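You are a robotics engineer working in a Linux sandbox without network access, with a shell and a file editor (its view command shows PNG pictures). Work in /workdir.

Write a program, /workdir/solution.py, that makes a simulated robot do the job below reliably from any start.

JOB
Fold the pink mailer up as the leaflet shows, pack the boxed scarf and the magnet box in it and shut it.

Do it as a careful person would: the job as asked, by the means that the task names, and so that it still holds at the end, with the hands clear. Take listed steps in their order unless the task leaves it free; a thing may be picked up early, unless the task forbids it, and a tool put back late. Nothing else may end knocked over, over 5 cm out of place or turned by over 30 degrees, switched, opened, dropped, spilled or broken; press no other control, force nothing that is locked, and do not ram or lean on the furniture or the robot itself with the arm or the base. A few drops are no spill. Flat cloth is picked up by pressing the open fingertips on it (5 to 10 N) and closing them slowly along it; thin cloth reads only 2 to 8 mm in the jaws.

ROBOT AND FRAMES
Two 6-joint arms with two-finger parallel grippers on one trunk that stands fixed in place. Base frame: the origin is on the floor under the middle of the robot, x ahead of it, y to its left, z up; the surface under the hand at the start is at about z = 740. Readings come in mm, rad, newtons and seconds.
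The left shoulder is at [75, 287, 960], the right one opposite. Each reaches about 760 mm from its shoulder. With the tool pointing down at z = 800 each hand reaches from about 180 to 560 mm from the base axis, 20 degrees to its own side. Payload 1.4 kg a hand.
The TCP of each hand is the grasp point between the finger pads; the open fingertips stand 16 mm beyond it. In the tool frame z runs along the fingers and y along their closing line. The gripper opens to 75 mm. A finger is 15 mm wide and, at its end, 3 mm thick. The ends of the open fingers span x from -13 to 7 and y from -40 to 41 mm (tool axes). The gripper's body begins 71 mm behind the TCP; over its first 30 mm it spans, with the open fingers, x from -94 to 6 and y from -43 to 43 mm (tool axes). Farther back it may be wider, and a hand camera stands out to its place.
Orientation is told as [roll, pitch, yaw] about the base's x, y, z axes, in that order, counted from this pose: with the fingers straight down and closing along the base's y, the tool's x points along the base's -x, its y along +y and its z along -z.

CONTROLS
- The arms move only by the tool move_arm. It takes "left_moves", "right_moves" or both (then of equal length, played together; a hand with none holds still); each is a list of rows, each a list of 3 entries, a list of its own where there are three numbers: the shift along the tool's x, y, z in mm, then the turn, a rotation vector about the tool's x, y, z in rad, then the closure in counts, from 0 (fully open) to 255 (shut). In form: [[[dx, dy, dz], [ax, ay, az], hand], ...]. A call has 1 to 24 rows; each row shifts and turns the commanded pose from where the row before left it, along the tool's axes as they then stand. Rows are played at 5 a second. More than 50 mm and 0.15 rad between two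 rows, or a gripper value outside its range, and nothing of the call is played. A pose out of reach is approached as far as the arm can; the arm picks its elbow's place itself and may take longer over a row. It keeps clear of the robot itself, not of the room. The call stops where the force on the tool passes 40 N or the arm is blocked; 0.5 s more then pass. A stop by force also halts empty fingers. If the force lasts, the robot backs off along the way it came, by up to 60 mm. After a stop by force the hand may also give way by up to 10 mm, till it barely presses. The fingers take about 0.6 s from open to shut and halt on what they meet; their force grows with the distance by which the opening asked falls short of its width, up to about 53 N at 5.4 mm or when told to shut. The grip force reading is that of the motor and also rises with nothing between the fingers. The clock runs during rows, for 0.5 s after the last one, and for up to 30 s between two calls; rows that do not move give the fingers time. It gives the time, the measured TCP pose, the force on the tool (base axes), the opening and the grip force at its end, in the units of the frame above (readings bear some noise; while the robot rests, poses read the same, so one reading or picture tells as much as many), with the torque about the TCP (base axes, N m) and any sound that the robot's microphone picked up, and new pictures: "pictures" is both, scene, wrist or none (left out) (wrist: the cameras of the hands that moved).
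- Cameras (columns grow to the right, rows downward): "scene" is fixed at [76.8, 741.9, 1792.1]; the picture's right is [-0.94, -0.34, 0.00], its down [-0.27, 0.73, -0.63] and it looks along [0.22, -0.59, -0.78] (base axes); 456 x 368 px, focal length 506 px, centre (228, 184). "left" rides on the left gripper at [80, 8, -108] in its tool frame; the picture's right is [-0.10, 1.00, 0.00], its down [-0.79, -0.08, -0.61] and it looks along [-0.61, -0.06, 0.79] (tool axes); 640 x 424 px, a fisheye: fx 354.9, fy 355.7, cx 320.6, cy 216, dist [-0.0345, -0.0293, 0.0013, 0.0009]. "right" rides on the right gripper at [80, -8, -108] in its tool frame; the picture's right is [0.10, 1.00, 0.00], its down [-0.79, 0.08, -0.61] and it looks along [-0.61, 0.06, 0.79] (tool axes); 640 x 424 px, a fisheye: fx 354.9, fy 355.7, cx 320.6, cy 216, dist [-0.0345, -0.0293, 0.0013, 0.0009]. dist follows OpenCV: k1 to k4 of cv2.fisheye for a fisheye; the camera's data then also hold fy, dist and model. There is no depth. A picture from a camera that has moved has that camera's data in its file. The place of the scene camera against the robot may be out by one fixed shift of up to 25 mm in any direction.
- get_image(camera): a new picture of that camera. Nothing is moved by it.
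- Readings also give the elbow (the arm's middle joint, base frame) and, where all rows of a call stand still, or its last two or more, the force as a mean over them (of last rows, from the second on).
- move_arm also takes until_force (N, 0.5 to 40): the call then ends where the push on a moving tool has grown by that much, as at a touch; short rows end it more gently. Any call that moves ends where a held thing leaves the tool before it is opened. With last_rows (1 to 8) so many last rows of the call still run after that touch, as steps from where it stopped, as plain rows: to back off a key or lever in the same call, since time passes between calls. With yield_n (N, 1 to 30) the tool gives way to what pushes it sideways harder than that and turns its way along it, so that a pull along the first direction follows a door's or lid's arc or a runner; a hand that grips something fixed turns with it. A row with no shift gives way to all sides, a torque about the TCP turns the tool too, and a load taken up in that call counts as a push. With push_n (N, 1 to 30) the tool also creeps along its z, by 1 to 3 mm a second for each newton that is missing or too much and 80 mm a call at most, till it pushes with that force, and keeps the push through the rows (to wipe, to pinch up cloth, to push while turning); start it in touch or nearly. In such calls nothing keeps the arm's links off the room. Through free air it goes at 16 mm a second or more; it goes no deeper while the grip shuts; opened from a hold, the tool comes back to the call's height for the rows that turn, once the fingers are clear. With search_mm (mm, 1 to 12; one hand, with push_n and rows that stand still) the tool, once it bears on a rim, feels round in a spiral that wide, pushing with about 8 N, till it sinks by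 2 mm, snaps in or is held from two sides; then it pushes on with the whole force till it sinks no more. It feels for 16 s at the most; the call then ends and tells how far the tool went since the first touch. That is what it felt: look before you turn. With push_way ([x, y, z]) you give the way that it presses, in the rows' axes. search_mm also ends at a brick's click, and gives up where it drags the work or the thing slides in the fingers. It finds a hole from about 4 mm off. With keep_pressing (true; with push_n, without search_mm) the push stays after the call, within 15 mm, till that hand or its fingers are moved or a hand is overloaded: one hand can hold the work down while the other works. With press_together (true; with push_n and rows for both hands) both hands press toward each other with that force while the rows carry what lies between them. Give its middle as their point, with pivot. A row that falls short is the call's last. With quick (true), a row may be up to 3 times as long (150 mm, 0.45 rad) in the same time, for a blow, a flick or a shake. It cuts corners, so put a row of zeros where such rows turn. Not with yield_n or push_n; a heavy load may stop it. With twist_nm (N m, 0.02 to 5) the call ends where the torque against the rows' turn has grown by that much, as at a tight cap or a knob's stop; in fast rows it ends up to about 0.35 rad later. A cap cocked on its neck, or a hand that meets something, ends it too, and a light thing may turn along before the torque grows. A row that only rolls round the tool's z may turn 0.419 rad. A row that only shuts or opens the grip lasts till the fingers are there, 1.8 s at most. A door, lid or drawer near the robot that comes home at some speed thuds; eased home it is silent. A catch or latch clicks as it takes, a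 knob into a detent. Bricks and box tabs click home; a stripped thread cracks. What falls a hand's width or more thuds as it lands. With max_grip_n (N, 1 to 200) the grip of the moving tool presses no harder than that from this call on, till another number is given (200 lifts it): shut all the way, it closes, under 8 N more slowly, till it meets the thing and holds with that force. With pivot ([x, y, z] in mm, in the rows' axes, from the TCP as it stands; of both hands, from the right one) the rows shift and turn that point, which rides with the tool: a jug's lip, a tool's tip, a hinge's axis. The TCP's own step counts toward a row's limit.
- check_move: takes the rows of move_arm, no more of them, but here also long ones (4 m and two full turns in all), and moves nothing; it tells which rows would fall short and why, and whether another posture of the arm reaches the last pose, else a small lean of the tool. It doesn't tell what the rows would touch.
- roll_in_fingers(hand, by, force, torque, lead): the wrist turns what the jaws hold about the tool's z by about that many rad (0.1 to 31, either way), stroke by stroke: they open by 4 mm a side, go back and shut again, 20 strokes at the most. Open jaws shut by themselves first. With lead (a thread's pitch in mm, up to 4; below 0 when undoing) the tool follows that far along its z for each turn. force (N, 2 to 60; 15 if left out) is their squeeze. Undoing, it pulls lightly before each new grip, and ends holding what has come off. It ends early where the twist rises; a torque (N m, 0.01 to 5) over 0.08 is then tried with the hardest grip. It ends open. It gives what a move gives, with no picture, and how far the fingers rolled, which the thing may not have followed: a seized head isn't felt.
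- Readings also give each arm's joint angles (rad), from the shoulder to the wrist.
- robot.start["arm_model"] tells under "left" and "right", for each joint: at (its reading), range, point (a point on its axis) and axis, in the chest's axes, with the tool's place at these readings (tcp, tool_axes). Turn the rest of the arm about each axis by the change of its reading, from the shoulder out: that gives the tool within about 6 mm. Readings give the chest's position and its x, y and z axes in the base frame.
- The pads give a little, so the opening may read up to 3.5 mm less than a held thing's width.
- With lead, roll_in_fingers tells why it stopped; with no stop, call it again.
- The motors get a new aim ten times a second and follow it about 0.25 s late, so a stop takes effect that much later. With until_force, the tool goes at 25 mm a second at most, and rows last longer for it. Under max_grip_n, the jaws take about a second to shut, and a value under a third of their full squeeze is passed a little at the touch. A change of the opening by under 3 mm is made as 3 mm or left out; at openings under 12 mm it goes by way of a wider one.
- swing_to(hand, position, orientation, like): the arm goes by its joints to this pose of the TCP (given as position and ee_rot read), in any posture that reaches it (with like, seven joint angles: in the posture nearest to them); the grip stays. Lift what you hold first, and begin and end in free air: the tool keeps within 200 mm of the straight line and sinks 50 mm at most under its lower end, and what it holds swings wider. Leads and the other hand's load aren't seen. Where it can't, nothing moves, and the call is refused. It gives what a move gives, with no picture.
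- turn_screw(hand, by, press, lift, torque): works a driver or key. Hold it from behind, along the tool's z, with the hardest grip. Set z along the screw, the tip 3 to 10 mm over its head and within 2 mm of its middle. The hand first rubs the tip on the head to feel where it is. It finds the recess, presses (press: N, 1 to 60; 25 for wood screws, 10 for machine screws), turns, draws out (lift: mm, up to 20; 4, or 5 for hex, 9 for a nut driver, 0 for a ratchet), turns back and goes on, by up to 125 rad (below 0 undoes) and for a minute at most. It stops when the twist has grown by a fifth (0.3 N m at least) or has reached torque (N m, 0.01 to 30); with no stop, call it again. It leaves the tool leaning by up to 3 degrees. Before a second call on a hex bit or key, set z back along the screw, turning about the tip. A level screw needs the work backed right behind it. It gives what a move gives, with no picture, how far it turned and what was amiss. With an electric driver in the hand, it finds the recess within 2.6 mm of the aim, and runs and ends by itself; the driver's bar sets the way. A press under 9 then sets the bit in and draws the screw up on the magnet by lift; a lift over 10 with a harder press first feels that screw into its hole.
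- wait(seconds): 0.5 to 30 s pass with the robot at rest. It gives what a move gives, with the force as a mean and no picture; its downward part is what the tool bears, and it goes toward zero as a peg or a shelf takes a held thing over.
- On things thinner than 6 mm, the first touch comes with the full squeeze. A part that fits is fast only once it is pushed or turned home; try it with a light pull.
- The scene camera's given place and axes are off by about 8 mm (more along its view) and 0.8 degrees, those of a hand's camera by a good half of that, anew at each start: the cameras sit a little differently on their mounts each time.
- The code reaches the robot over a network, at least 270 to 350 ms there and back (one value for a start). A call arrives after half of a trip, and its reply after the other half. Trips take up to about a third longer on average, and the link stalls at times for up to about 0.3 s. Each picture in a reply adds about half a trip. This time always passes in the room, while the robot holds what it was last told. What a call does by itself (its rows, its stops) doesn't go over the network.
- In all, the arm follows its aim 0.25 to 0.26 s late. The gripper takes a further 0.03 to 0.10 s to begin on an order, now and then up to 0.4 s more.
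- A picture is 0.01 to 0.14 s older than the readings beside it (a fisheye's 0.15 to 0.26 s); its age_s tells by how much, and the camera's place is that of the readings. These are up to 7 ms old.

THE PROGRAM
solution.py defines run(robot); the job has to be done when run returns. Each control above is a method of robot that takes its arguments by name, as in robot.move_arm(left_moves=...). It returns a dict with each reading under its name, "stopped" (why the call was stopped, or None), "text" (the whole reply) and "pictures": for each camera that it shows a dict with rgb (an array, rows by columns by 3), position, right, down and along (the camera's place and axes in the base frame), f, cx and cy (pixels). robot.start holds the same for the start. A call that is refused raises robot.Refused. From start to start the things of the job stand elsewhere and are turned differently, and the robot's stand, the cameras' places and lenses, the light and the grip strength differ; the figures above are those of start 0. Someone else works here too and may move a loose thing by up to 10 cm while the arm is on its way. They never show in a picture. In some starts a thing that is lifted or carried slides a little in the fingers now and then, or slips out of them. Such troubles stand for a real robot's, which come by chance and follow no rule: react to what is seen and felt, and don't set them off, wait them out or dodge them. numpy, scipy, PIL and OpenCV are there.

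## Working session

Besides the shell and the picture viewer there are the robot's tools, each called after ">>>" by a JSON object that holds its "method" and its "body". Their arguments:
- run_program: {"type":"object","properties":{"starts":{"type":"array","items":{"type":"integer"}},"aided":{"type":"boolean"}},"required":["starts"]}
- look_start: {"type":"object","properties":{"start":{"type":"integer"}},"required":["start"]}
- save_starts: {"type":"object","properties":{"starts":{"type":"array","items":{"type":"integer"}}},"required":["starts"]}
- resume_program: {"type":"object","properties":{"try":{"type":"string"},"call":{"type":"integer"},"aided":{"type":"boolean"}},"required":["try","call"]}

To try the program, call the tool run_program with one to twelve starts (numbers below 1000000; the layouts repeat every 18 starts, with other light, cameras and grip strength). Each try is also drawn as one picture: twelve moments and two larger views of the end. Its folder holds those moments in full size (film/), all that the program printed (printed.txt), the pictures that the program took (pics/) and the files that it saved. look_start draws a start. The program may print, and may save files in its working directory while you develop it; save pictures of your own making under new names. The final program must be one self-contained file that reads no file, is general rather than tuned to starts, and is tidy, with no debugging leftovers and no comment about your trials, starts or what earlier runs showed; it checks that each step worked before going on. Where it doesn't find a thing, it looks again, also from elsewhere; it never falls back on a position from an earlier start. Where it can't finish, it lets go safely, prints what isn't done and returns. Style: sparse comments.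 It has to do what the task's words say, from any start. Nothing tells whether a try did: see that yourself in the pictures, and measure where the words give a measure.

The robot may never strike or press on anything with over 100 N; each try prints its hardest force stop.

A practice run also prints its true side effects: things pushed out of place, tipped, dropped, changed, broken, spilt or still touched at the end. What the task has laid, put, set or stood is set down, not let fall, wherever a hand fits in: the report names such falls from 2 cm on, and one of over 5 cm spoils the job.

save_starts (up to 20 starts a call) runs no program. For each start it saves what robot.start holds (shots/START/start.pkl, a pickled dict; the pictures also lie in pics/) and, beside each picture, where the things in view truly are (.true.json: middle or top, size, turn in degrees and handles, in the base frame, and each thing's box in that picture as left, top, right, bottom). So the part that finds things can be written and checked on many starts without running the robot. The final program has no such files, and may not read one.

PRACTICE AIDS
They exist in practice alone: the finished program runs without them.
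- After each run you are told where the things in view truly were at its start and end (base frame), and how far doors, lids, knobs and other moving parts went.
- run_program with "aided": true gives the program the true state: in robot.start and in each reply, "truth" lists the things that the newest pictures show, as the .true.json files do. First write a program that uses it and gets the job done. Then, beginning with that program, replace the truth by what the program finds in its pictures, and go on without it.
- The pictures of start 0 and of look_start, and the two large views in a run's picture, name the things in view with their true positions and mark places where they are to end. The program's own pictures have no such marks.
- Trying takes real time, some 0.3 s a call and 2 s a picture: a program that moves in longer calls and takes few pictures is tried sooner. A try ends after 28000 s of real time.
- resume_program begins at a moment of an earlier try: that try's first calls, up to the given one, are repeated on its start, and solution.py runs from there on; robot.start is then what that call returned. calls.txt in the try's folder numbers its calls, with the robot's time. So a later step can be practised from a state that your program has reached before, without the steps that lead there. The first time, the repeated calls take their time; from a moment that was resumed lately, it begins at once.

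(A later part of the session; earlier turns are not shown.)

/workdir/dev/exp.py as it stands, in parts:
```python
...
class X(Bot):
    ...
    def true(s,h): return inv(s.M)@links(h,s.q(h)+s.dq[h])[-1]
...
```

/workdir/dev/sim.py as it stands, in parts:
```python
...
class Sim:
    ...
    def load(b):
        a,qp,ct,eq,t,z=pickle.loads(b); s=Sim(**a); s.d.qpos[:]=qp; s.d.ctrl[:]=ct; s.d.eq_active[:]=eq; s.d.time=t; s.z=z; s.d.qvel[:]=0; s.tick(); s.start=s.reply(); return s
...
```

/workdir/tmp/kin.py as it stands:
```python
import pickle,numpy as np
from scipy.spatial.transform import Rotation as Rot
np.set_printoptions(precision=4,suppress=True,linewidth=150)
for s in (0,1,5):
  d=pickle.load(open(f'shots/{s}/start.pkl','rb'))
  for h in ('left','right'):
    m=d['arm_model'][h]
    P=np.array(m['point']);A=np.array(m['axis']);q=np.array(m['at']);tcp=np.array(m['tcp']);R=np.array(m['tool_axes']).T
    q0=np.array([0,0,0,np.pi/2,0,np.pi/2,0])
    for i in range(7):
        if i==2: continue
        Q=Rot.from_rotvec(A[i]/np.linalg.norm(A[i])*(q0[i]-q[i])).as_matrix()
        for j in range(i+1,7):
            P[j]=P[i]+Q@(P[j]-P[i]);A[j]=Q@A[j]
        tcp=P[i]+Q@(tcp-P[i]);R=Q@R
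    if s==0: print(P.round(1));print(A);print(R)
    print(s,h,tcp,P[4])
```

```bash
cd /workdir && sed -n 420,690p dev/job.py
```

```text
            self.leave_wall(arm)
        raise Trouble('a side wall could not be gripped')

    def hold_wall(self, arm):
        """Hold the box down by a finished side wall."""
        self.take_wall(arm, 32)
        for force in (6, 12):
            arm.press(force, rows=3)
        arm.press(17, rows=3, keep_pressing=True)
        self.note(arm, 'holding', False)

    def leave_wall(self, arm):
        arm.set_grip(28, rows=3, max_grip_n=200)
        arm.rise(24)
        T = arm.pose()
        arm.go(shifted(T, (-8, 0, 80 - apply(T, TIP)[2])), step=15, still=1)

    def lean_lid(self, arm):
        """Bend the lid back, to make room for the wrists over the box."""
        def at(lid):
            return pose(apply(flap('lid', 86, 0, lid), (80, 58, 3)), 46, 12, 170)
        arm.go(*[at(a) for a in span(25, -44, 6)], opening=0, step=12, still=3)
        self.note(arm, 'lid leant')
        arm.go(at(-15), at(20), astride(-12, 85, 90, 31))
        arm.expect(lid=(-17, 9), back=(86, 3))

    def find(self, arm, name, around, reach):
        """The top of an item within reach of a point of the base frame, or None."""
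        view = self.picture(arm)
        hidden = gripper_mask(view, arm.lens, arm.opening)
        U, quality = spot(view, arm.in_base() @ arm.lens, hidden, ITEMS[name], around, reach)
        return U if quality > .42 else None

    def search(self, name):
        arms = self.arms if name == 'boxed scarf' else self.arms[::-1]
        for x, y, camera in ((-95, 300, 180), (-30, 400, 130), (-120, 170, 180)):
            for arm in arms:
                arm.go(pose((x, y, 220), 15, 5, camera), opening=75, still=2)
                U = self.find(arm, name, apply(self.mailer, (30, 270 * arm.s, ITEMS[name][2])), 280)
                if U is not None:
                    return U
                self.park(arm)
        raise Trouble(f'the {name} is nowhere to be seen')

    def pick(self, name):
        """Grip an item across its width and lift it a little; gives the arm, or None."""
        _, width, height = ITEMS[name]
        U = self.search(name)
        arm = self.left if apply(inv(self.mailer), U[:3, 3])[1] > 0 else self.right

        def at(up, out=0):
            V = arm.own(inv(self.mailer) @ U)
            bearing = (math.degrees(math.atan2(V[1, 0], V[0, 0])) - 35) % 180 + 35
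            return frame(rz(bearing - 90), V[:3, 3]) @ pose((0, out, up - height), 0, CARRY_LEAN, 90)
        for up, out in ((105, 25), (44, 0), (44, 0), (44, 0), (44, 0)):
            arm.settle(at(up, out), 1, near=4, opening=75)
            before, U = U, self.find(arm, name, vec(*U[:2, 3], TABLE + height), 130)
            if U is None or not out and np.linalg.norm(U[:2, 3] - before[:2, 3]) < 9:
                break
        if U is not None:
            arm.settle(at(30), 1)
            arm.go(at(4), step=9, still=2)
            arm.set_grip(0, rows=4, max_grip_n=30)
            self.note(arm, 'gripped')
            if abs(arm.opening - width) < 5:
                arm.go(at(20), step=10, still=1)
                if abs(arm.opening - width) < 5:
                    return arm
            arm.set_grip(75, max_grip_n=200)
        arm.rise(70)
        return None

    def place(self, arm, name, level):
        _, width, height = ITEMS[name]

        def at(up, y=0):
            return pose((2, y, up), 4, CARRY_LEAN, 90)
        if arm.tip()[1] > 200:
            arm.go(at(22, 200))
        arm.go(at(82, 185), at(82), still=2)
        self.look(arm)
        arm.settle(at(78), 1)
        if abs(arm.opening - width) < 5:
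            arm.go(at(level + 9), step=14, still=1)
            arm.press(4, rows=5)
            self.note(arm, 'down')
        arm.set_grip(width + 7, rows=3, max_grip_n=200)
        arm.rise(12)
        arm.go(at(78), step=15, still=1)
        self.look(arm)
        packed = self.lies_inside(arm, name, level + height)
        arm.go(at(100, 150))
        self.park(arm)
        return packed

    def lies_inside(self, arm, name, top):
        """Whether the middle of the box shows the colour of this item's top."""
        view = self.picture(arm)
        points = np.mgrid[-15:16:5, -24:25:6, top:top + 1].reshape(3, -1).T
        at = view.project(apply(inv(arm.in_base() @ arm.lens) @ self.mailer, points)).astype('float32')
        rgb = cv2.remap(view.rgb.astype('float32'), at[None, :, 0], at[None, :, 1], cv2.INTER_LINEAR)[0]
        bluish = rgb[:, 2] > 1.1 * rgb[:, 0]
        share = np.mean(bluish if name == 'boxed scarf' else ~bluish & (rgb[:, 1] > .84 * rgb[:, 0]))
        print('   inside', share, np.median(rgb, 0))
        return share > .55

    def pack(self, name, level):
        for _ in range(5):
            arm = self.pick(name)
            if arm and self.place(arm, name, level):
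                return
        raise Trouble(f'the {name} could not be packed')

    def centre(self):
        """Slide the box by one wall to where both hands reach its lid well."""
        arm = self.left if self.mailer[1, 3] > 0 else self.right
        arm.go(astride(-25, 125, 115))
        self.take_wall(arm, 46)
        for self.mailer in between(self.mailer, frame(p=[WORK_X, 0, TABLE]), 70):
            arm.go(astride(-12, 85, 46), step=12)
        arm.settle(astride(-12, 85, 46), 1)
        self.drift = 15
        self.leave_wall(arm)
        for arm in (arm, arm.other):
            self.inspect(arm)
            self.park(arm)

    def fold_wings(self):
        def at(back, lid, wing):
            return flap_pinch(flap('wingL', back, lid, wing), 62, 30, 48)

        def first(arm, share=0, away=0):
            """The jaws round a wing, this share of the way from how it leans now to upright."""
            now, upright = vec(self.angles['back'], self.angles['lid'], arm.angle('wing')), vec(89, -4, 0)
            R = at(88, -3, max(arm.angle('wing'), -5))[:3, :3]
            return frame(R, at(*now + share * (upright - now))[:3, 3] - R[:, 2] * away + UP * LIFT * share)
        self.go({arm: [first(arm, 0, 75), first(arm, 0, 50)] for arm in self.arms}, opening=50, still=2)
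        for arm in self.arms:
            self.look(arm)
        self.go({arm: [first(arm)] for arm in self.arms}, step=12, still=1)
        self.go({arm: [first(arm, t) for t in np.linspace(0, 1, 11)] for arm in self.arms}, opening=np.linspace(24, 0, 11), still=2,
                max_grip_n=25)
        self.note(self.left, 'clamped')
        for a, b in ((0, 50), (50, 85), (85, 45)):
            self.go({arm: [at(89, np.interp(w, (0, 50), (-4, 8)), w) for w in span(a, b, 6)] for arm in self.arms}, still=1)
            self.note(self.left, f'wings {b}')
        T = at(89, 8, 45)
        self.set_grips(30, max_grip_n=200)
        self.go({arm: [shifted(T, -T[:3, 2] * 55)] for arm in self.arms}, step=15, still=1)
        for arm in self.arms:
            arm.expect(wing=(42, 16), lid=(-3, 9), back=(88, 3))
        for arm in self.arms:
            self.look(arm)

    def crease_wings(self):
        """Swing each wing in with the near finger and squeeze it flat against the lid, which the far finger backs."""
        def at(wing, away=0):
            c, s = cs(wing)
            opening = 30 * s + np.interp(wing, (100, 170), (12, 2))
            inward = np.interp(wing, (45, 90, 170), (0, WIN, 2))
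            T = tool((72, WING_Y + 30 * c - inward + away, 30 * s + 1), vec(-cs(SLOT)[0], -cs(SLOT)[1], 0), vec(-1, 1, 0),
                     TIP - [0, opening / 2, 0])
            return flap('lid', self.angles['back'], 0, self.angles['lid']) @ T, opening
        self.go({arm: [at(45, 60)[0], at(45, 40)[0]] for arm in self.arms}, opening=at(45)[1], still=2)
        for arm in self.arms:
            self.look(arm)
        for arm in self.arms:
            arm.settle(at(45, 22)[0], 1)
        for a, b in ((45, 100), (100, 170)):
            poses, openings = zip(*[at(w) for w in span(a, b, 8)])
            self.go({arm: poses for arm in self.arms}, opening=openings, step=10, still=2)
            self.note(self.left, f'creased {b}')
        self.robot.wait(seconds=3)
        poses, openings = zip(*[at(w) for w in span(170, 125, 12)])
        self.go({arm: poses for arm in self.arms}, opening=openings)
        self.go({arm: [at(90, 22)[0], at(90, 60)[0]] for arm in self.arms}, opening=at(90)[1], step=12, still=1)
        for arm in self.arms:
            arm.expect(wing=(90, 20), lid=(self.angles["lid"], 6))
        for arm in self.arms:
            self.look(arm)
        self.park(*self.arms)

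    def fold_tuck(self, arm):
        self.hold_ridge(arm.other, -12, 16)

        def at(lid, tuck):
            return flap_pinch(flap('tuck', self.angles['back'], lid, tuck), 24, 40, 35)
        T = at(self.angles['lid'], self.angles['tuck'])
        arm.go(shifted(T, -T[:3, 2] * 60 + (0, 40, -10)), shifted(T, -T[:3, 2] * 55), opening=50, still=2)
        self.look(arm)
        lid, first = self.angles['lid'], self.angles['tuck']
        arm.go(at(lid, first), step=12, still=1)
        arm.set_grip(0, rows=4, max_grip_n=200)
        arm.go(*[at(np.interp(t, (first, 60), (lid, -8)), t) for t in span(first, TUCK_FOLD, 6)], still=2)
        self.note(arm, 'tuck')
        arm.go(*[at(np.interp(t, (50, 90), (3, -8)), t) for t in span(TUCK_FOLD, 50, 6)], still=1)
        T = at(3, 50)
        arm.set_grip(36)
        arm.go(shifted(T, -T[:3, 2] * 55), step=15, still=1)
        arm.expect(tuck=(45, 18), lid=(3, 8))
        self.look(arm)

    def hold_ridge(self, arm, x, ahead):
        """One fingertip presses on a side wall's ridge and the other hooks over its outer edge."""
        arm.go(pose((x - 10, 150, 100), ahead, 24, 180), opening=9)
        self.over_ridge(arm, x, 90, ahead, 24, 9)
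        arm.press(5, rows=5)
        arm.press(11, rows=3)
        arm.press(RIDGE, rows=4, keep_pressing=True)
        self.note(arm, 'ridge')

    def leave_ridge(self, arm):
        arm.rise(15)
        arm.go(shifted(arm.pose(), (-15, 50, 25)))
        self.park(arm)

    def tuck_in(self, arm):
        """Push the tuck flap in with the near finger and bring the lid down with the far one."""

        def near(point, opening=75, ahead=AHEAD):
            return pose(point, ahead, 18, 90, TIP - [0, opening / 2, 0])

        def on_tuck(lid, tuck):
            return apply(flap('tuck', 89, lid, tuck), (REACH, 22, -1.5))
        lid = self.angles['lid'] + self.angles['back'] - 89
        P = on_tuck(lid, self.angles['tuck'])
        arm.go(near(P + (0, 90, 50)), near(P + UP * 25), opening=75, still=2)
        self.look(arm)
        lid, first = self.angles['lid'] + self.angles['back'] - 89, self.angles['tuck']
        arm.settle(near(on_tuck(lid, first) + UP * 6), 1)
        arm.go(*[near(on_tuck(a, first)) for a in span(lid, LOW, 4)], step=8)
        self.note(arm, 'landed')
        arm.go(*[near(on_tuck(LOW, t) + (OVER * (t - first) / (SQUEEZE - first), 0, 0)) for t in span(first, SQUEEZE, 8)], step=8, still=2)
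        self.note(arm, 'pushed')
        for rows in (SQUEEZE_PATH[:2], SQUEEZE_PATH[2:4], SQUEEZE_PATH[4:]):
            arm.go(*[near((x, 22, z), *rest) for x, z, *rest in rows], opening=[row[2] for row in rows], step=5, still=1)
            self.note(arm, 'lowered')
        arm.go(near((-90, 22, 64), 68, 3), opening=68, step=5)
        arm.press(10, rows=8)
        self.note(arm, 'home')
        self.robot.wait(seconds=10)
        arm.rise(20)
        arm.go(near((-85, 30, 125), 66, 3), near((-80, 60, 140)), still=1)
        arm.expect(lid=(86, 8), tuck=(90, 8), back=(89, 3), front=(85, 4))
        self.look(arm, dict(lid=65, tuck=75), dict(lid=42, tuck=64))
        self.inspect(arm)
        self.park(arm)
        self.leave_ridge(arm.other)

    def shut_lid(self, arm):
        def at(z):
            return pose((-36, 12, z), 10, 10, 180)
        top = apply(flap('lid', 89, 0, self.angles['lid'] + self.angles['back'] - 89), (LID_L, 0, 0))[2]
        arm.go(at(top + 25), opening=40, still=2)
        self.look(arm)
        arm.go(at(66), step=6)
        arm.press(10, rows=8)
        self.note(arm, 'pressed')
        self.robot.wait(seconds=10)
        arm.rise(20)
        arm.go(shifted(at(120), (-20, 20, 0)), still=1)
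        arm.expect(lid=(88, 6), tuck=(90, 8))
        self.look(arm, dict(lid=65, tuck=75), dict(lid=42, tuck=64))
        self.inspect(arm)
        self.park(arm)


VEE, SQUEEZE, TUCK_FOLD, RIDGE, AHEAD, REACH, LOW, OVER, DOWN = 44, 118, 104, 18, 24, 38, 50, 9, 28
SQUEEZE_PATH = [(-29, 88, 60, 24), (-35, 82, 48, 24), (-40, 73, 44, 24), (-44, 61, 43, 24), (-54, 64, 48, 15), (-70, 67, 58, 7), (-82, 70, 66, 3)]
SLOT, WIN, LIFT = 56, 8, 2
```

```bash
cd /workdir && cat dev/rig.py dev/model.py
```

```text
TIP = vec(3, 0, 14.5)
UP = vec(0, 0, 1)
STIFFNESS = vec(300, 300, 300, 33, 20, 13) * 1000
TRUNK = vec(-60, -430, 835), vec(175, 430, 890)
MIRROR = np.diag([1.0, -1.0, 1.0, 1.0])
WANDER = np.array([dict(front=2, back=2, tuck=3, fear=2.5, bear=2.5, wing=4).get(c.rstrip('LR'), 1) for c in CREASES])


class Trouble(Exception):
    pass


def cs(deg):
    return math.cos(math.radians(deg)), math.sin(math.radians(deg))


def tool(point, z, x, at=TIP):
    z = unit(z)
    x = unit(x - z * (z @ x))
    R = np.c_[x, np.cross(z, x), z]
    return frame(R, np.asarray(point, float) - R @ at)


def pose(point, ahead, inward, camera, at=TIP):
    """The tool with its point `at` here, the fingers tipped ahead and inward, the camera on this bearing."""
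    z = vec(math.tan(math.radians(ahead)), -math.tan(math.radians(inward)), -1)
    return tool(point, z, vec(*cs(camera), 0), at)


def shifted(T, by):
    return frame(T[:3, :3], T[:3, 3] + by)


def between(A, B, step, turn=0.12):
    w, d = rv(A[:3, :3].T @ B[:3, :3]), B[:3, 3] - A[:3, 3]
    n = max(1, math.ceil(np.linalg.norm(d) / step), math.ceil(np.linalg.norm(w) / turn))
    return [frame(A[:3, :3] @ rm(w * k / n), A[:3, 3] + d * k / n) for k in range(1, n + 1)]


def closure(opening):
    return int(round(255 * (1 - min(max(opening, 0), 75) / 75)))


class Arm:
    """Poses are in the mailer's frame, mirrored for the right arm so that +y is the arm's own side."""

    def __init__(self, rig, name):
        self.rig, self.name, self.s = rig, name, SIDE[name]
        self.offset = np.zeros(6)
        self.sag = np.zeros(6)
        self.brace = np.zeros(3)
        self.holding = 0
        self.lens = None
        self.seen = False
        self.aim = self.read()
        self.grip = closure(self.opening)

    @property
    def opening(self):
        return self.rig.last[self.name + '_opening']

    @property
    def other(self):
        return self.rig.right if self.s > 0 else self.rig.left

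    def crease(self, name):
        return name if name in PANELS else part(name, self.s)

    def angle(self, name):
        return self.rig.angles[self.crease(name)]

    def expect(self, **creases):
        """Note where a move should have left these creases: an angle and its spread for each."""
        for name, (angle, spread) in creases.items():
            self.rig.angles[self.crease(name)], self.rig.spread[self.crease(name)] = angle, spread

    def own(self, T):
        return T if self.s > 0 else MIRROR @ T @ MIRROR

    def read(self):
        last = self.rig.last
        return frame(Rot.from_euler('xyz', last[self.name + '_ee_rot']).as_matrix() @ R0, last[self.name + '_position'])

    def q(self):
        return joints(self.name, self.read())[0]

    def in_base(self):
        return links(self.name, self.q() + self.offset)[-1]

    def pose(self):
        return self.own(inv(self.rig.mailer) @ self.in_base())

    def tip(self, at=TIP):
        return apply(self.pose(), at)

    def solve(self, T):
        return joints(self.name, self.rig.mailer @ self.own(T))[0] - self.offset

    def slack(self, T):
        U = self.rig.mailer @ self.own(T)
        V = links(self.name, self.solve(T))[-1]
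        camera = apply(V, [80, 8 * self.s, -117])
        gap = np.linalg.norm(camera - np.clip(camera, *TRUNK)) - 40
        return min(joints(self.name, U)[1], joints(self.name, V)[1], gap / 150)

    def within_reach(self, T):
        """T itself, or T leaned a little about the fingertip where the arm would pass a limit or meet the trunk."""
        tip = apply(T, TIP)

        def lean(w):
            return frame(rm(w), tip - rm(w) @ tip) @ T
        for _ in range(40):
            slack = self.slack(T)
            if slack > 0.015:
                return T
            T = lean(0.018 * unit([self.slack(lean(w)) - slack + 1e-9 for w in np.eye(3) * .004]))
        raise Trouble(f'the {self.name} arm does not reach {tip.round()}')

    def route(self, poses, step):
        out, A, self.brace = [], self.aim, np.zeros(3)
        for T in map(self.within_reach, poses):
            q = np.clip(self.solve(T) + self.sag, LIMITS[:, 0] + .01, LIMITS[:, 1] - .01)
            B = links(self.name, q)[-1]
            leg = between(A, B, step)
            if min(joints(self.name, U)[1] for U in leg) < 0:
                q0, leg = joints(self.name, A)[0], [A]
                for t in np.linspace(0, 1, 2 + int(abs(q - q0).max() / .08))[1:]:
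                    leg += between(leg[-1], links(self.name, q0 + t * (q - q0))[-1], step)
                leg = leg[1:]
            out.append(leg)
            A = B
        return out

    def go(self, *poses, **how):
        return self.rig.go({self: poses}, **how)

    def settle(self, T, tries=2, near=1.2, **how):
        """Come to rest at T, making up for sag and friction."""
        T = self.within_reach(T)
        self.go(T, still=2, **how)
        for _ in range(tries):
            if np.linalg.norm(self.tip() - apply(T, TIP)) < near:
                break
            self.sag = np.clip(self.sag + 0.9 * (self.solve(T) - self.q()), -.06, .06)
            self.go(T, still=2)

    def set_grip(self, opening, rows=2, **how):
        self.grip = closure(opening)
        return self.rig.play({self: [(self.aim, self.grip)] * rows}, **how)

    def press(self, force, by=(0, 0, 0), rows=6, **how):
        """Push on what lies below with this force while sliding by so much, braced against the joints' give."""
        q = self.q()
        J = np.array([apply(links(self.name, q + d)[-1] - links(self.name, q)[-1], TIP) for d in np.eye(6) * .001]) * 1000
        before, self.brace = self.brace, J[:, 2] / STIFFNESS @ J * [-.7, -.7, 0] * max(force - 5, 0)
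        by = self.rig.mailer[:3, :3] @ (vec(1, self.s, 1) * by) + self.brace - before
        done = self.rig.press({self: by}, force, rows, **how)
        self.holding = force if done and 'keep_pressing' in how else 0
        return done

    def level(self, by):
        """Pressing lets the robot's own aim creep down; take its height from the readings again."""
        self.aim = shifted(self.aim, UP * (self.read()[2, 3] + by - self.aim[2, 3]))

    def resync(self):
        """At rest in free air the hand is where it was told, unless a stop has reset the robot's own aim."""
        gap = inv(self.aim) @ self.read()
        self.rig.gap(self, gap)
        if np.linalg.norm(rv(gap[:3, :3])) > .045 or np.linalg.norm(gap[:3, 3]) > 10:
            self.aim, self.sag = self.read(), np.zeros(6)

    def rise(self, by):
        self.sag, start = np.zeros(6), self.read()[2, 3]
        for _ in range(4):
            path, self.brace = between(self.aim, shifted(self.aim, UP * by - self.brace), 12), np.zeros(3)
            self.rig.play({self: [(T, self.grip) for T in path + path[-1:]]})
            if self.read()[2, 3] > start + 5:
                break
        self.level(1)


class Rig:
    def __init__(self, robot):
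        self.robot, self.last = robot, robot.start
        self.mailer = np.eye(4)
        self.angles = dict.fromkeys(CREASES, 0.0)
        self.spread = dict.fromkeys(CREASES, 1.0)
        self.left, self.right = Arm(self, 'left'), Arm(self, 'right')
        self.arms = (self.left, self.right)
        self.heard = ''
        self.drift = 2

    def go(self, targets, step=30, opening=None, still=0, **how):
        """Take each arm through its poses; opening is one number or one for each pose."""
        legs = {arm: arm.route(poses, step) for arm, poses in targets.items()}
        paths = {}
        for arm, route in legs.items():
            grips = [arm.grip] * len(route) if opening is None else \
                [closure(o) for o in np.broadcast_to(opening, len(route))]
            paths[arm], before = [], arm.grip
            for leg, grip in zip(route, grips):
                paths[arm] += [(T, round(before + (grip - before) * (k + 1) / len(leg))) for k, T in enumerate(leg)]
                before = grip
        n = max(map(len, paths.values())) + still
        return self.play({arm: p + p[-1:] * (n - len(p)) for arm, p in paths.items()}, **how)

    def set_grips(self, opening, rows=3, **how):
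        return self.play({arm: [(arm.aim, closure(opening))] * rows for arm in self.arms}, **how)

    def press(self, shifts, force, rows, **how):
        self.drift = 12
        way = sum(arm.in_base()[:3, :3].T @ -UP for arm in shifts) / len(shifts)
        paths = {arm: [(shifted(arm.aim, by * (k + 1) / rows), arm.grip) for k in range(rows)]
                 for arm, by in shifts.items()}
        return self.play(paths, push_n=force, push_way=unit(way).tolist(), **how)

    def play(self, paths, **how):
        """Send the rows; False if the robot cut them short."""
        n, first = len(next(iter(paths.values()))), 0
        while first < n:
            rows = {}
            for arm, path in paths.items():
                rows[arm.name + '_moves'] = moves = []
                for T, grip in path[first:first + 24]:
                    T = between(arm.aim, T, 48, .145)[0]
                    d = inv(arm.aim) @ T
                    moves.append([d[:3, 3].tolist(), rv(d[:3, :3]).tolist(), int(grip)])
                    arm.aim, arm.grip = T, grip
            self.last = self.robot.move_arm(**rows, pictures='none', **how)
            text = self.last['text']
            self.heard += ' '.join(line for line in text.split('\n') if line.startswith(('heard', 'sound')))
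            short = bool(self.last['stopped']) or 'out of reach' in text or 'would meet' in text
            for arm in paths:
                arm.holding = 0
                if short:
                    arm.aim, arm.brace = arm.read(), np.zeros(3)
                elif 'push_n' in how:
                    arm.level(-how['push_n'] / 3)
            slipped = re.search(r'stopped in row (\d+).*left the tool', text)
            for arm in self.arms:
                if arm.holding and self.last['stopped']:
                    force, arm.aim, arm.brace = arm.holding, arm.read(), np.zeros(3)
                    arm.press(force / 2, rows=3)
                    arm.press(force, rows=4, keep_pressing=True)
            if short and not slipped:
                return False
            first += int(slipped[1]) if slipped else 24
        return True

    def picture(self, arm):
        return View(self.robot.get_image(camera=arm.name)['pictures'][arm.name])

    def look(self, arm, *mishaps):
        """Bring the mailer's place and folds up to date; mishaps are other angles that the creases may stand at."""
        view, spread = self.picture(arm), vec(*self.spread.values())
        spread = np.minimum(np.hypot(spread, WANDER), np.maximum(spread, 4 * WANDER))
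        camera, hidden = inv(self.mailer) @ arm.in_base() @ arm.lens, gripper_mask(view, arm.lens, arm.opening)
        guesses = [{**self.angles, **{arm.crease(c): angle for c, angle in m.items()}} for m in ({}, *mishaps)]
        loose = max(self.drift, 5 if arm.seen else 15)
        fit, self.angles = max(((perceive(view, hidden, camera, vec(*guess.values()), loose, spread), guess)
                                for guess in guesses), key=lambda pair: pair[0]['score'])
        found = fit['hits'].sum() > max(25, .45 * fit['shown'].sum())
        if found:
            self.fuse(arm, fit['camera'] @ inv(arm.lens))
            self.angles, spread = dict(zip(CREASES, fit['angles'])), np.minimum(spread, 2 * fit['doubt'])
        self.spread, self.fit = dict(zip(CREASES, spread)), fit
        return found

    def fuse(self, arm, hand):
        """Share what a picture told of the hand's place between the mailer's place and the arm's offsets."""
        M, q = self.mailer, arm.q()
        if arm.seen:
            self.drift = max(self.drift, np.linalg.norm((M @ hand - arm.in_base())[:2, 3]) - 6)
        loose = np.radians(vec(.3, .5, .5, .9, .9, .9) if arm.seen else vec(2, 2, 2, 3, 3, 3))

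        def place(x):
            return M @ frame(rz(x[2]), [x[0], x[1], 0])

        def misfit(x):
            offset = joints(arm.name, place(x) @ hand)[0] - q
            return np.r_[(offset - arm.offset) / loose, offset / .08, x / (self.drift * vec(1, 1, .35))]

        self.mailer = place(least_squares(misfit, np.zeros(3), diff_step=None).x)
        arm.offset = joints(arm.name, self.mailer @ hand)[0] - q
        arm.seen, self.drift = True, 3


# The mailer's die line in its own frame: origin under the middle of the floor panel, x toward the lid.
CARD = 2.7
TABLE = 740.0
WALL_X, WALL_Y, WALL_H, TOP_W, INNER_H = 54.0, 88.0, 61.3, 7.0, 58.4
EAR_Y, WING_Y, LID_L, TUCK_L = 85.3, 77.5, 104.4, 54.3


def die_line():
    """name: (parent, point on the crease, crease axis, outline); a third number 1 starts a cut edge."""
    notch = [(-114.3 + 10.5 * math.sin(a), -10.5 * math.cos(a), 1) for a in np.linspace(0, math.pi, 7)]
    corner = [(259, 71.6, 1), (266.5, 67.3, 1), (272, 61, 1), (274, 55, 1)]
    panels = {
        'floor': (None, (0, 0), (1, 0), [(-54, -88, 0), (54, -88, 0), (54, 88, 0), (-54, 88, 0)]),
        'front': ('floor', (-54, 0), (0, 1),
                  [(-54, -85.3, 0), (-54, 85.3, 0), (-114.3, 85.3, 1)] + notch[::-1] + [(-114.3, -85.3, 0)]),
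        'back': ('floor', (54, 0), (0, -1), [(54, -85.3, 0), (115.3, -85.3, 0), (115.3, 85.3, 0), (54, 85.3, 0)]),
        'lid': ('back', (115.3, 0), (0, -1), [(115.3, -77.5, 0), (219.7, -77.5, 0), (219.7, 77.5, 0), (115.3, 77.5, 0)]),
        'tuck': ('lid', (219.7, 0), (0, -1),
                 [(219.7, -72.3, 1)] + [(x, -y, c) for x, y, c in corner] + corner[::-1] + [(219.7, 72.3, 0)])}
    half = {
        'fear': ('front', 85.3, [(-57, 85.3, 1), (-57, 130.5, 1), (-61, 134.5, 1), (-96.5, 134.5, 1), (-110.8, 110, 1),
                                 (-112.5, 85.3, 0)]),
        'bear': ('back', 85.3, [(57, 85.3, 1), (57, 130.5, 1), (61, 134.5, 1), (97.2, 134.5, 1), (111.3, 110, 1),
                                (112.8, 85.3, 0)]),
        'outer': ('floor', 88, [(-55.3, 88, 1), (-55.3, 149.3, 0), (55.3, 149.3, 1), (55.3, 88, 0)]),
        'top': ('outer', 149.3, [(-51.4, 149.3, 1), (-51.1, 156.3, 0), (51.1, 156.3, 1), (51.4, 149.3, 0)]),
        'inner': ('top', 156.3, [(-51.1, 156.3, 1), (-48.3, 214.7, 1), (-39, 214.7, 0), (-17, 214.7, 1), (17, 214.7, 0),
                                 (39, 214.7, 1), (48.3, 214.7, 1), (51.1, 156.3, 0)]),
        'wing': ('lid', 77.5, [(117.3, 77.5, 0), (119.7, 88.3, 1), (125.2, 98.6, 1), (136, 110.5, 1), (149.4, 121, 1),
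                               (161.8, 128.7, 1), (194.5, 128.7, 1), (212.6, 77.5, 0)])}
    for s in (1, -1):
        for name, (parent, y, outline) in half.items():
            panels[part(name, s)] = (part(parent, s) if parent in half else parent, (0, s * y), (s, 0),
                                     [(a, s * b, c) for a, b, c in outline])
    return panels


def part(name, s):
    return name + ('L' if s > 0 else 'R')


PANELS = die_line()
CREASES = [n for n in PANELS if n != 'floor']


def fold(angles):
    """Each panel's move from the flat blank to these crease angles (degrees)."""
    out = {'floor': np.eye(4)}
    for name in CREASES:
        parent, at, axis, _ = PANELS[name]
        R, p = rm(vec(*axis, 0) * math.radians(angles.get(name, 0))), vec(*at, CARD / 2)
        out[name] = out[parent] @ frame(R, p - R @ p)
    return out
```

```bash
cd /workdir && ls start0/pics runs | head -40; ls runs | tail -14; python - <<'E'
import json
t=json.load(open('shots/0/pics/000_scene.true.json')) if __import__('os').path.exists('shots/0/pics/000_scene.true.json') else None
import glob
print(glob.glob('shots/0/*')+glob.glob('shots/0/pics/*'))
if t:
    for x in (t if isinstance(t,list) else t.get('things',t)): print(x)
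E
cat dev/rep.py dev/film.py dev/flt.sh tmp/l.sh
```

```text
runs:
002_start0
003_start2
004_start2
005_start5
006_start5
007_start5
008_start5
009_start0
009_start1
009_start9
010_start1
010_start15
010_start17
010_start3
011_start1
011_start15
011_start3
012_start1
012_start15
012_start3
013_start1
013_start3
014_start13
014_start2
015_start2
016_start2
017_start2
017_start5
017_start7
017_start8
018_start0
018_start13
018_start7
018_start9
019_start0
019_start1
019_start13
019_start2
019_start5
038_start13
038_start3
038_start7
038_start9
039_start0
039_start1
039_start10
039_start12
039_start13
039_start16
039_start2
039_start3
039_start7
039_start9
['shots/0/start.pkl', 'shots/0/pics', 'shots/0/pics/000_scene.png', 'shots/0/pics/000_left.json', 'shots/0/pics/000_left.png', 'shots/0/pics/000_scene.json', 'shots/0/pics/000_scene.true.json', 'shots/0/pics/000_right.true.json', 'shots/0/pics/000_right.png', 'shots/0/pics/000_left.true.json', 'shots/0/pics/000_right.json']
{'name': 'pink mailer', 'centre': [331.0, -80.0, 741.0], 'size': [176.0, 108.0, 3.0], 'yaw': -90.0, 'tilt': 0, 'foot_top_z': [740.0, 743.0], 'box': [212, 160, 272, 213]}
{'name': 'boxed scarf', 'centre': [385.0, 270.0, 749.0], 'size': [120.0, 54.0, 18.0], 'yaw': -118.0, 'tilt': 0, 'foot_top_z': [740.0, 758.0], 'box': [142, 261, 199, 311]}
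{'name': 'pink mailer inside', 'top': [335.0, -80.0, 743.0], 'size': [132.0, 81.0], 'yaw': -90.0}
{'name': 'magnet box', 'centre': [381.0, -399.0, 748.0], 'size': [72.0, 46.0, 16.0], 'yaw': -89.0, 'tilt': 0, 'foot_top_z': [740.0, 756.0]}
{'name': 'pink mailer right front ear', 'centre': [248.0, -189.0, 741.0], 'handles': [[252.0, -207.0, 741.0]], 'moves': 'turns', 'axis': [-1.0, 0.0, 0.0], 'pivot': [246.0, -165.0, 741.0], 'now': -0.0, 'shut_open': [90.0, 0.0], 'box': [273, 154, 281, 168]}
{'name': 'pink mailer left front ear', 'centre': [248.0, 29.0, 741.0], 'handles': [[252.0, 47.0, 741.0]], 'moves': 'turns', 'axis': [1.0, 0.0, 0.0], 'pivot': [246.0, 5.0, 741.0], 'now': -0.0, 'shut_open': [90.0, 0.0], 'box': [248, 213, 274, 233]}
{'name': 'pink mailer right outer wall', 'centre': [331.0, -199.0, 741.0], 'moves': 'turns', 'axis': [-1.0, 0.0, 0.0], 'pivot': [331.0, -168.0, 741.0], 'now': -0.0, 'shut_open': [90.0, 0.0], 'box': [253, 147, 279, 165]}
{'name': 'pink mailer right wall top', 'centre': [331.0, -233.0, 741.0], 'moves': 'turns', 'axis': [-1.0, 0.0, 0.0], 'pivot': [331.0, -229.0, 741.0], 'now': 0.0, 'shut_open': [90.0, 0.0]}
{'name': 'pink mailer left wall top', 'centre': [331.0, 73.0, 741.0], 'moves': 'turns', 'axis': [1.0, 0.0, 0.0], 'pivot': [331.0, 69.0, 741.0], 'now': 0.0, 'shut_open': [90.0, 0.0], 'box': [204, 221, 243, 234]}
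{'name': 'pink mailer left outer wall', 'centre': [331.0, 39.0, 741.0], 'moves': 'turns', 'axis': [1.0, 0.0, 0.0], 'pivot': [331.0, 8.0, 741.0], 'now': -0.0, 'shut_open': [90.0, 0.0], 'box': [203, 202, 252, 233]}
{'name': 'pink mailer left inner wall', 'centre': [331.0, 106.0, 741.0], 'handles': [[331.0, 129.0, 741.0]], 'moves': 'turns', 'axis': [1.0, 0.0, 0.0], 'pivot': [331.0, 76.0, 741.0], 'now': 0.0, 'shut_open': [90.0, 0.0], 'box': [196, 222, 242, 253]}
{'name': 'pink mailer front wall', 'centre': [247.0, -80.0, 741.0], 'moves': 'turns', 'axis': [0.0, 1.0, 0.0], 'pivot': [277.0, -80.0, 741.0], 'now': 0.0, 'shut_open': [90.0, 0.0], 'box': [252, 166, 284, 220]}
{'name': 'pink mailer right inner wall', 'centre': [331.0, -266.0, 741.0], 'handles': [[331.0, -288.0, 741.0]], 'moves': 'turns', 'axis': [-1.0, 0.0, 0.0], 'pivot': [331.0, -236.0, 741.0], 'now': 0.0, 'shut_open': [90.0, 0.0], 'box': [267, 130, 281, 148]}
{'name': 'pink mailer right back ear', 'centre': [414.0, -189.0, 741.0], 'handles': [[410.0, -207.0, 741.0]], 'moves': 'turns', 'axis': [-1.0, 0.0, 0.0], 'pivot': [416.0, -165.0, 741.0], 'now': 0.0, 'shut_open': [90.0, 0.0], 'box': [217, 142, 231, 151]}
{'name': 'pink mailer back wall', 'centre': [416.0, -80.0, 741.0], 'moves': 'turns', 'axis': [0.0, -1.0, 0.0], 'pivot': [385.0, -80.0, 741.0], 'now': -0.0, 'shut_open': [90.0, 0.0], 'box': [191, 158, 229, 201]}
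{'name': 'pink mailer left back ear', 'centre': [414.0, 29.0, 741.0], 'handles': [[410.0, 47.0, 741.0]], 'moves': 'turns', 'axis': [1.0, 0.0, 0.0], 'pivot': [416.0, 5.0, 741.0], 'now': 0.0, 'shut_open': [90.0, 0.0], 'box': [189, 195, 212, 215]}
# exec this to run the program's parts in the replica
exec(open('/workdir/dev/sim.py').read())
_N=NAMES
for _f in ('eye','rig','job','dev'): exec(compile(open(f'/workdir/dev/{_f}.py').read(),_f,'exec'))
def use(f): exec(compile(open(f'/workdir/dev/{f}.py').read(),f,'exec'),globals())
def fresh(**kw):
    s=Sim(**kw); return Dev(s)
def resumed(z):
    j=Dev(Sim.load(z['sim'])); j.restore(z); return j
def preset(j,rest=None,**a):
    s=j.robot.r
    for n,v in a.items():
        k=CREASES.index(n); s.d.qpos[s.ca[k]]=math.radians(v); s.z['rest'][k]=u=v if rest is None else rest; s.z['mx'][k]=10+.8*abs(u)
    s.wait(.5)
# python dev/film.py tag frames views [span] [at]
import sys
exec(open('/workdir/dev/sim.py').read())
b,film=pickle.load(open(f'/workdir/tmp/film_{sys.argv[1]}.pkl','rb')); s=Sim.load(b); s.film=film
fr=[min(i,len(film)-1) for i in eval(sys.argv[2])]
s.sheet(fr,eval(sys.argv[3]),span=float(sys.argv[4]) if len(sys.argv)>4 else 420,at=eval(sys.argv[5]) if len(sys.argv)>5 else (0,0,70),size=280,cols=5)
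sed 's/wing[LR]-[0-9]*//; s/[fb]ear[LR][7-9][0-9] //g; s/[lr]_f0:floor=[0-9@]* //g; s/[lr]_f0:\(table\|[fb]ear.\|inner.\|outer.\)=[0-9@]* *//g; s/[^ ]*=[0-4]@[0-9]* *//g; s/ tilt 0//; s/outer\(.\)90 top.90 inner.90/LATCH\1/g' | grep -v -e '! [0-9]* heard' -e 'ears1 call' -e survey -e 'hits *$' -e 's_front'
# l.sh run from to : compact, without side-wall angles
sed -n "/=== $2/,/=== ${3:-zzz}/p" runs/$1/out.txt | sed 's/\.0\b//g; s/ tilt 0//; s/ moved \[[^]]*\]//; s/\(outer\|top\|inner\|fear\|bear\)[LR]-\?[0-9\/]* //g; s/  */ /g; s/\[ /[/g; s/front\(89\|90\) //; s/front/F/; s/back/B/; s/wing/w/g; s/tuck\([0-9-]\)/t\1/g; s/, /,/g; s/ est \[/ e[/; s/; the commanded.*//; s/(the readings.*//; s/the force on the tool passed its limit//' | cut -c1-${W:-170}
```

```bash
cd /workdir && W=200 sh tmp/l.sh 039_start9 s_centre | head -80; ls pics tmp/*.png | head -30
```

```text
=== s_centre call 414 t 813 B89 wR-22 lid-17
 416 l look 150/191 tip [78.7 145. 158.5] B89 wR-22 lid-17 M [415,10] -1 e[412. 1.] -1
 417 r look 181/207 tip [88.4 143.1 145. ] B89 wR-22 lid-17 M [415,10] -1 e[416. 1.] -0
 420 l clamped tip [56.4 106.1 122.6] o 2.4 g 28.8 F [7.4,-0.2,-0.3] B89 wL4 wR-8 lid-7 M [414,12] -4 tilt 1
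 422 l ws 50 tip [23.5 89.6 124.7] o 2.4 g 28.5 F [1.5,-0.3,3.4] B89 wL52 wR45 lid7 M [414,11] -5
 424 l ws 85 tip [17.6 70.4 125.2] o 2.4 g 28.9 F [-3.2,3.2,1.8] B89 wL88 wR77 lid6 M [419,16] -6 tilt 1
 426 l ws 45 tip [28. 92.4 129. ] o 2.4 g 28.7 F [-5,-0.3,1.9] B89 wL47 wR44 lid4 M [421,9] -3 tilt 2
 429 l look 206/254 tip [-16.4 130.4 143.8] B89 wL45 wR39 lid2 M [420,9] -4 e[417. 3.] -3
 430 r look 194/222 tip [-3.7 124. 161.3] B89 wL45 wR39 lid2 M [420,9] -4 e[418. 2.] -3
=== s_ws call 431 t 843 B89 wL45 wR39 lid2
 433 l look 130/152 tip [47.4 134.3 142.4] B89 wL45 wR39 lid2 M [420,9] -4 e[418. 3.] -4
 434 r look 108/118 tip [45.7 141.8 124.9] B89 wL45 wR39 lid2 M [420,9] -4 e[419. 2.] -4
 440 l creased 100 tip [37.4 70.6 128.9] o 40.5 g 0.8 F [6.8,3.8,-0.4] B90 wL45 wR39 lid5 M [383,21] -1
 442 l creased 170 tip [47.2 47.9 134.6] o 6.5 g 0.1 F [-6.7,2.1,0.4] B90 wL45 wR39 lid3 M [381,11] -8
 446 l look 122/165 WRONG wL81/45 wR90/39 tip [67.9 135. 133. ] B90 wL45 wR39 lid3 M [380,12] -8 e[381. 7.] -8
 447 r look 192/224 WRONG wL81/45 wR72/39 tip [88.3 124.3 133.5] B90 wL45 wR39 lid3 M [380,12] -8 e[381. 4.] -8
=== s_crease call 449 t 876 B90 wL45 wR39 lid3
 452 r look 220/246 WRONG wR72/35 tip [-13.2 89.2 83.9] B90 wL45 wR35 M [380,12] -7 e[382. 8.] -7
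 459 r ridge tip [-8.5 87.4 69.9] o 9.9 g 2 F [-4.4,-1.4,18.6] B87 wL45 wR31 lid13 M [383,14] -7 tilt 5
 461 l look 64/104 WRONG wR72/30 lid2/14 tip [41.2 66.3 222.3] B87 wL45 wR30 lid14 M [386,15] -8 tilt 5 e[386. 18.] -7
 465 l tuck tip [40.8 35.1 166.6] o 2 g 55 F [-2.8,1.9,4.8] B87 wL45 wR30 lid-11 t97 M [390,15] -8 tilt 3
 469 l look 101/150 WRONG wR71/10 tip [-6.9 86.5 208. ] B89 wL45 wR10 lid-2 t52 M [391,16] -8 tilt 1 e[385. 7.] -7
=== s_tuck call 470 t 914 B89 wL45 wR10 lid-2 t52
 472 l look 138/149 WRONG wR71/10 tip [56. 31.9 251.6] B89 wL45 wR10 lid-2 t52 M [391,16] -8 tilt 1 e[381. 6.] -7
 477 l landed tip [-16.2 21. 146.4] o 75.1 g 0.4 F [2.7,-2.2,5.7] B90 wL45 wR-10 lid7 t92 M [391,17] -8
 479 l pushed tip [15.6 21.8 113.2] o 74.8 g 0.2 F [-4.8,3.1,2.6] B88 wL45 wR-4 lid-10 t156 M [391,17] -8
 481 l lowered tip [-13.4 22.5 88.7] o 47.9 g 0.1 F [3.8,-2.8,-1.5] B88 wL45 wR-4 lid-2 t86 M [392,17] -8
 483 l lowered tip [-23.8 20.2 69.5] o 42.2 g 0 F [0.5,0.9,3] B88 wL45 wR-4 lid-2 t86 M [392,17] -8
 485 l lowered tip [-45.1 21.5 71.4] o 66 g 0.1 F [-5.3,3.5,1.2] B88 wL45 wR-4 lid-2 t86 M [392,17] -8
 488 l home tip [-53.6 23.9 32.3] o 69 g 0 F [0.5,0.7,2.3] B88 wL45 wR-4 lid-2 t86 M [392,17] -8
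 492 l look 44/100 NOTFOUND WRONG wR71/-4 t90/79 lid86/-2 tip [-49.3 58.5 153.8] B89 wL45 wR-4 lid-2 t79 M [392,17] -8 e[381. 6.] -7
 494 l look 90/144 WRONG wR71/-4 lid88/-2 tip [-2.7 181.2 123.8] B89 wL45 wR-4 lid-2 t79 M [392,17] -8 e[386. 13.] -7
=== s_in call 500 t 981 B90 wL45 wR-4 lid-2 t79
 502 l look 14/182 NOTFOUND WRONG wR71/-4 tip [-34.7 6.4 98. ] B90 wL45 wR-4 lid-2 t88 M [384,-63] -16 e[386. 13.] -7
 505 l pressed tip [-35.2 9.8 55.6] o 40.1 g 0.1 F [0.7,-0.5,2.5] B90 wL45 wR-4 lid-2 t118 M [385,-64] -16
 509 l look 132/220 WRONG wR71/-4 wL61/45 tip [-70.4 108.3 115.9] B90 wL45 wR-4 lid-2 t118 M [385,-64] -16 e[378. -73.] -15
 511 l look 122/182 WRONG wL54/45 wR71/-4 tip [4.8 186. 127.4] B90 wL45 wR-4 lid-2 t118 M [385,-64] -16 e[379. -70.] -15
=== s_shut call 513 t 1014 B90 wL45 wR-4 t86
tmp/a.png
tmp/b.png
tmp/scenes0.png
tmp/scenes1.png

pics:
```

```bash
cd /workdir && cat dev/kin.py && cat dev/clear.py | head -60
```

```text
import math
import re
import numpy as np
import cv2
from scipy.optimize import least_squares
from scipy.spatial.transform import Rotation as Rot

R0 = np.diag([-1.0, 1.0, -1.0])
SIDE = {'left': 1, 'right': -1}
LIMITS = np.array([[-2.583, 3.019], [-1.536, 2.059], [0.035, 3.054],
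                   [-1.536, 1.536], [0.035, 3.107], [-2.059, 2.059]])
FORE, FORE_UP = math.hypot(245, 60), math.atan2(60, 245)


def vec(*a):
    return np.array(a, float)


def unit(v):
    return np.asarray(v, float) / np.linalg.norm(v)


def rm(v):
    return cv2.Rodrigues(np.asarray(v, float))[0]


def rv(R):
    return Rot.from_matrix(R).as_rotvec()


def rx(deg):
    return rm([math.radians(deg), 0, 0])


def ry(deg):
    return rm([0, math.radians(deg), 0])


def rz(deg):
    return rm([0, 0, math.radians(deg)])


def frame(R=np.eye(3), p=(0, 0, 0)):
    T = np.eye(4)
    T[:3, :3], T[:3, 3] = R, p
    return T


def inv(T):
    return frame(T[:3, :3].T, -T[:3, :3].T @ T[:3, 3])


def apply(T, pts):
    return np.asarray(pts, float) @ T[:3, :3].T + T[:3, 3]


def links(hand, q):
    """Shoulder, elbow, wrist and wrist-centre points and the tool's pose at these joint angles."""
    s = SIDE[hand]
    R = rm([0, 0, -s * q[0]])
    shoulder = vec(60, 300 * s, 960) + R @ [20, 0, 0]
    R = R @ rm([0, q[1], 0])
    elbow = shoulder + R @ [0, 0, 264]
    R = R @ rm([0, q[2] - math.pi / 2, 0])
    wrist = elbow + R @ [245, 0, 60]
    R = R @ rm([0, q[3], 0])
    centre = wrist + R @ [74, 0, 0]
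    R = R @ rm([0, 0, s * (q[4] - math.pi / 2)]) @ rm([-s * q[5], 0, 0]) @ ry(90)
    return shoulder, elbow, wrist, centre, frame(R, centre + R @ [44, 0, 166.3])


def joints(hand, T):
    """Joint angles for a tool pose and their least distance from a limit (below 0: out of reach)."""
    s = SIDE[hand]
    R = T[:3, :3]
    w = T[:3, 3] - R @ [44, 0, 166.3] - [60, 300 * s, 960]
    az = math.atan2(w[1], w[0])
    L = rm([0, 0, -az]) @ R
    z = L[:, 2]
    pitch = math.atan2(-z[2], z[0])
    yaw = math.asin(np.clip(z[1], -1, 1))
    x = (rm([0, pitch, 0]) @ rm([0, 0, yaw])).T @ L[:, 0]
    roll = math.atan2(x[1], -x[2])
    r = math.hypot(w[0], w[1]) - 20 - 74 * math.cos(pitch)
    h = w[2] + 74 * math.sin(pitch)
    d = math.hypot(r, h)
    c = (d * d - 264 ** 2 - FORE ** 2) / (2 * 264 * FORE)
    bend = math.acos(np.clip(c, -1, 1))
    q1 = math.atan2(r, h) - math.atan2(FORE * math.sin(bend), 264 + FORE * math.cos(bend))
    q2 = bend + FORE_UP
    q = vec(-s * az, q1, q2, pitch - q1 - q2 + math.pi / 2, math.pi / 2 + s * yaw, -s * roll)
    slack = min((q - LIMITS[:, 0]).min(), (LIMITS[:, 1] - q).min(), (508 - d) / 100)
    return q, slack
# clearance queries on the replica's geometry
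exec(open('/workdir/dev/sim.py').read()); exec(open('/workdir/dev/rig.py').read())
class Clear:
    def __init__(s,at=(381,0),yaw=0,margin=25):
        s.sim=Sim(at=at,off=0,yaw=yaw); s.m=s.sim.m; s.d=s.sim.d; s.M=frame(rz(yaw),[*at,740]); s.m.geom_margin[:]=0
        s.m.opt.disableflags|=0
        s.names=[s.m.geom(g).name for g in range(s.m.ngeom)]
        for g,n in enumerate(s.names):
            if s.m.geom_type[g]==2: s.m.geom_contype[g]=s.m.geom_conaffinity[g]=0
            elif n[:4] in('left','righ'): s.m.geom_margin[g]=margin/1e3
            elif n in PANELS or n in('table','slab','leaflet'): s.m.geom_conaffinity[g]=6; s.m.geom_contype[g]=0
        s.q0=s.d.qpos.copy(); s.q0[2]=.74; s.margin=margin
        for h in SIDE: s.q0[s.sim.adr[h]:s.sim.adr[h]+6]=q2m(h,vec(-.8,0,1.2,1.4,1.57,0))
    def set(s,angles,hands):
        s.d.qpos[:]=s.q0; s.d.qpos[s.sim.ca]=np.radians([angles.get(n,0) for n in CREASES]); slack={}
        for h,(T,o) in hands.items():
            q,slack[h]=joints(h,s.M@(T if h=='left' else MIRROR@T@MIRROR)); a=s.sim.adr[h]; s.d.qpos[a:a+6]=q2m(h,q); s.d.qpos[a+6:a+8]=o/2e3; s.q=q
        return slack
    def __call__(s,angles,T,o=0,h='left',skip=(),other=None):
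        sl=s.set(angles,{**({('right' if h=='left' else 'left'):other} if other else {}),h:(T,o)})[h]
        mujoco.mj_kinematics(s.m,s.d); mujoco.mj_collision(s.m,s.d); out={}
        for g1,g2,dist in zip(s.d.contact.geom1,s.d.contact.geom2,s.d.contact.dist):
            a,b=s.names[g1],s.names[g2]
            if not a.startswith(h): a,b=b,a
            if not a.startswith(h) or b.startswith(h): continue
            a=a[len(h)+1:]; a='f'+a[-1] if a[:4]=='fing' else a
            if any(a.startswith(x) and b.startswith(y) for x,y in skip): continue
            out[a+':'+b]=min(out.get(a+':'+b,99),dist*1e3)
        return sl,out
    def show(s,*a,n=3,**k):
        sl,o=s(*a,**k); return f'{sl:5.2f} '+' '.join(f'{k}={v:.0f}' for k,v in sorted(o.items(),key=lambda t:t[1])[:n])
    def snap(s,angles,hands): s.set(angles,hands); s.sim.film.append((s.d.qpos.copy(),0))
def wall_axes(end, a):
    c, s = cs(a)
    return vec(end * c, 0, s), vec(-end * s, 0, c)
def on(end,a,E,K,r,dd=14,flip=-1):
    u, n = wall_axes(end, a)
    d = cs(E)[0] * vec(0, 1, 0) + cs(E)[1] * n
    return tool(vec(54 * end, EAR_Y, CARD / 2) + r * u + dd * d, -(d*cs(K)[0] + cs(K)[1] * u), flip*(u*cs(K)[0]-d*cs(K)[1]))
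_C={}
def score(angles,T,o,skip,spots,other=None,touch=()):
    worst=(9,'')
    for at in spots:
        C=_C.get(at) or _C.setdefault(at,Clear(at[:2],*at[2:])); sl,out=C(angles,T,o,skip=skip,other=other)
        worst=min(worst,(sl/.15,f'slack{at}'),*[((v+1.5)*2 if k.split(':')[0] in('f0','f1') and k.split(':')[1] in touch else v/12,k) for k,v in out.items()])
    return worst
def best(angles,make,x0,spots,o=0,skip=(),other=None,touch=(),pull=.002,n=400,seed=0):
    r=np.random.default_rng(seed); x0=vec(*x0); f=lambda x:min(score(angles,make(*x),o,skip,spots,other,touch)[0],1.3)-pull*np.abs(x-x0).sum()
    x,v=x0,f(x0)
    for i in range(n):
        y=x+r.normal(size=len(x))*r.choice([2,6,20])*(r.random(len(x))<.6); w=f(y)
        if w>v: x,v=y,w
    s=score(angles,make(*x),o,skip,spots,other,touch); return x.round().astype(int).tolist(),round(s[0],2),s[1]
SPOTS=[(390,-130),(410,-130),(390,130),(410,130),(400,0)]
```

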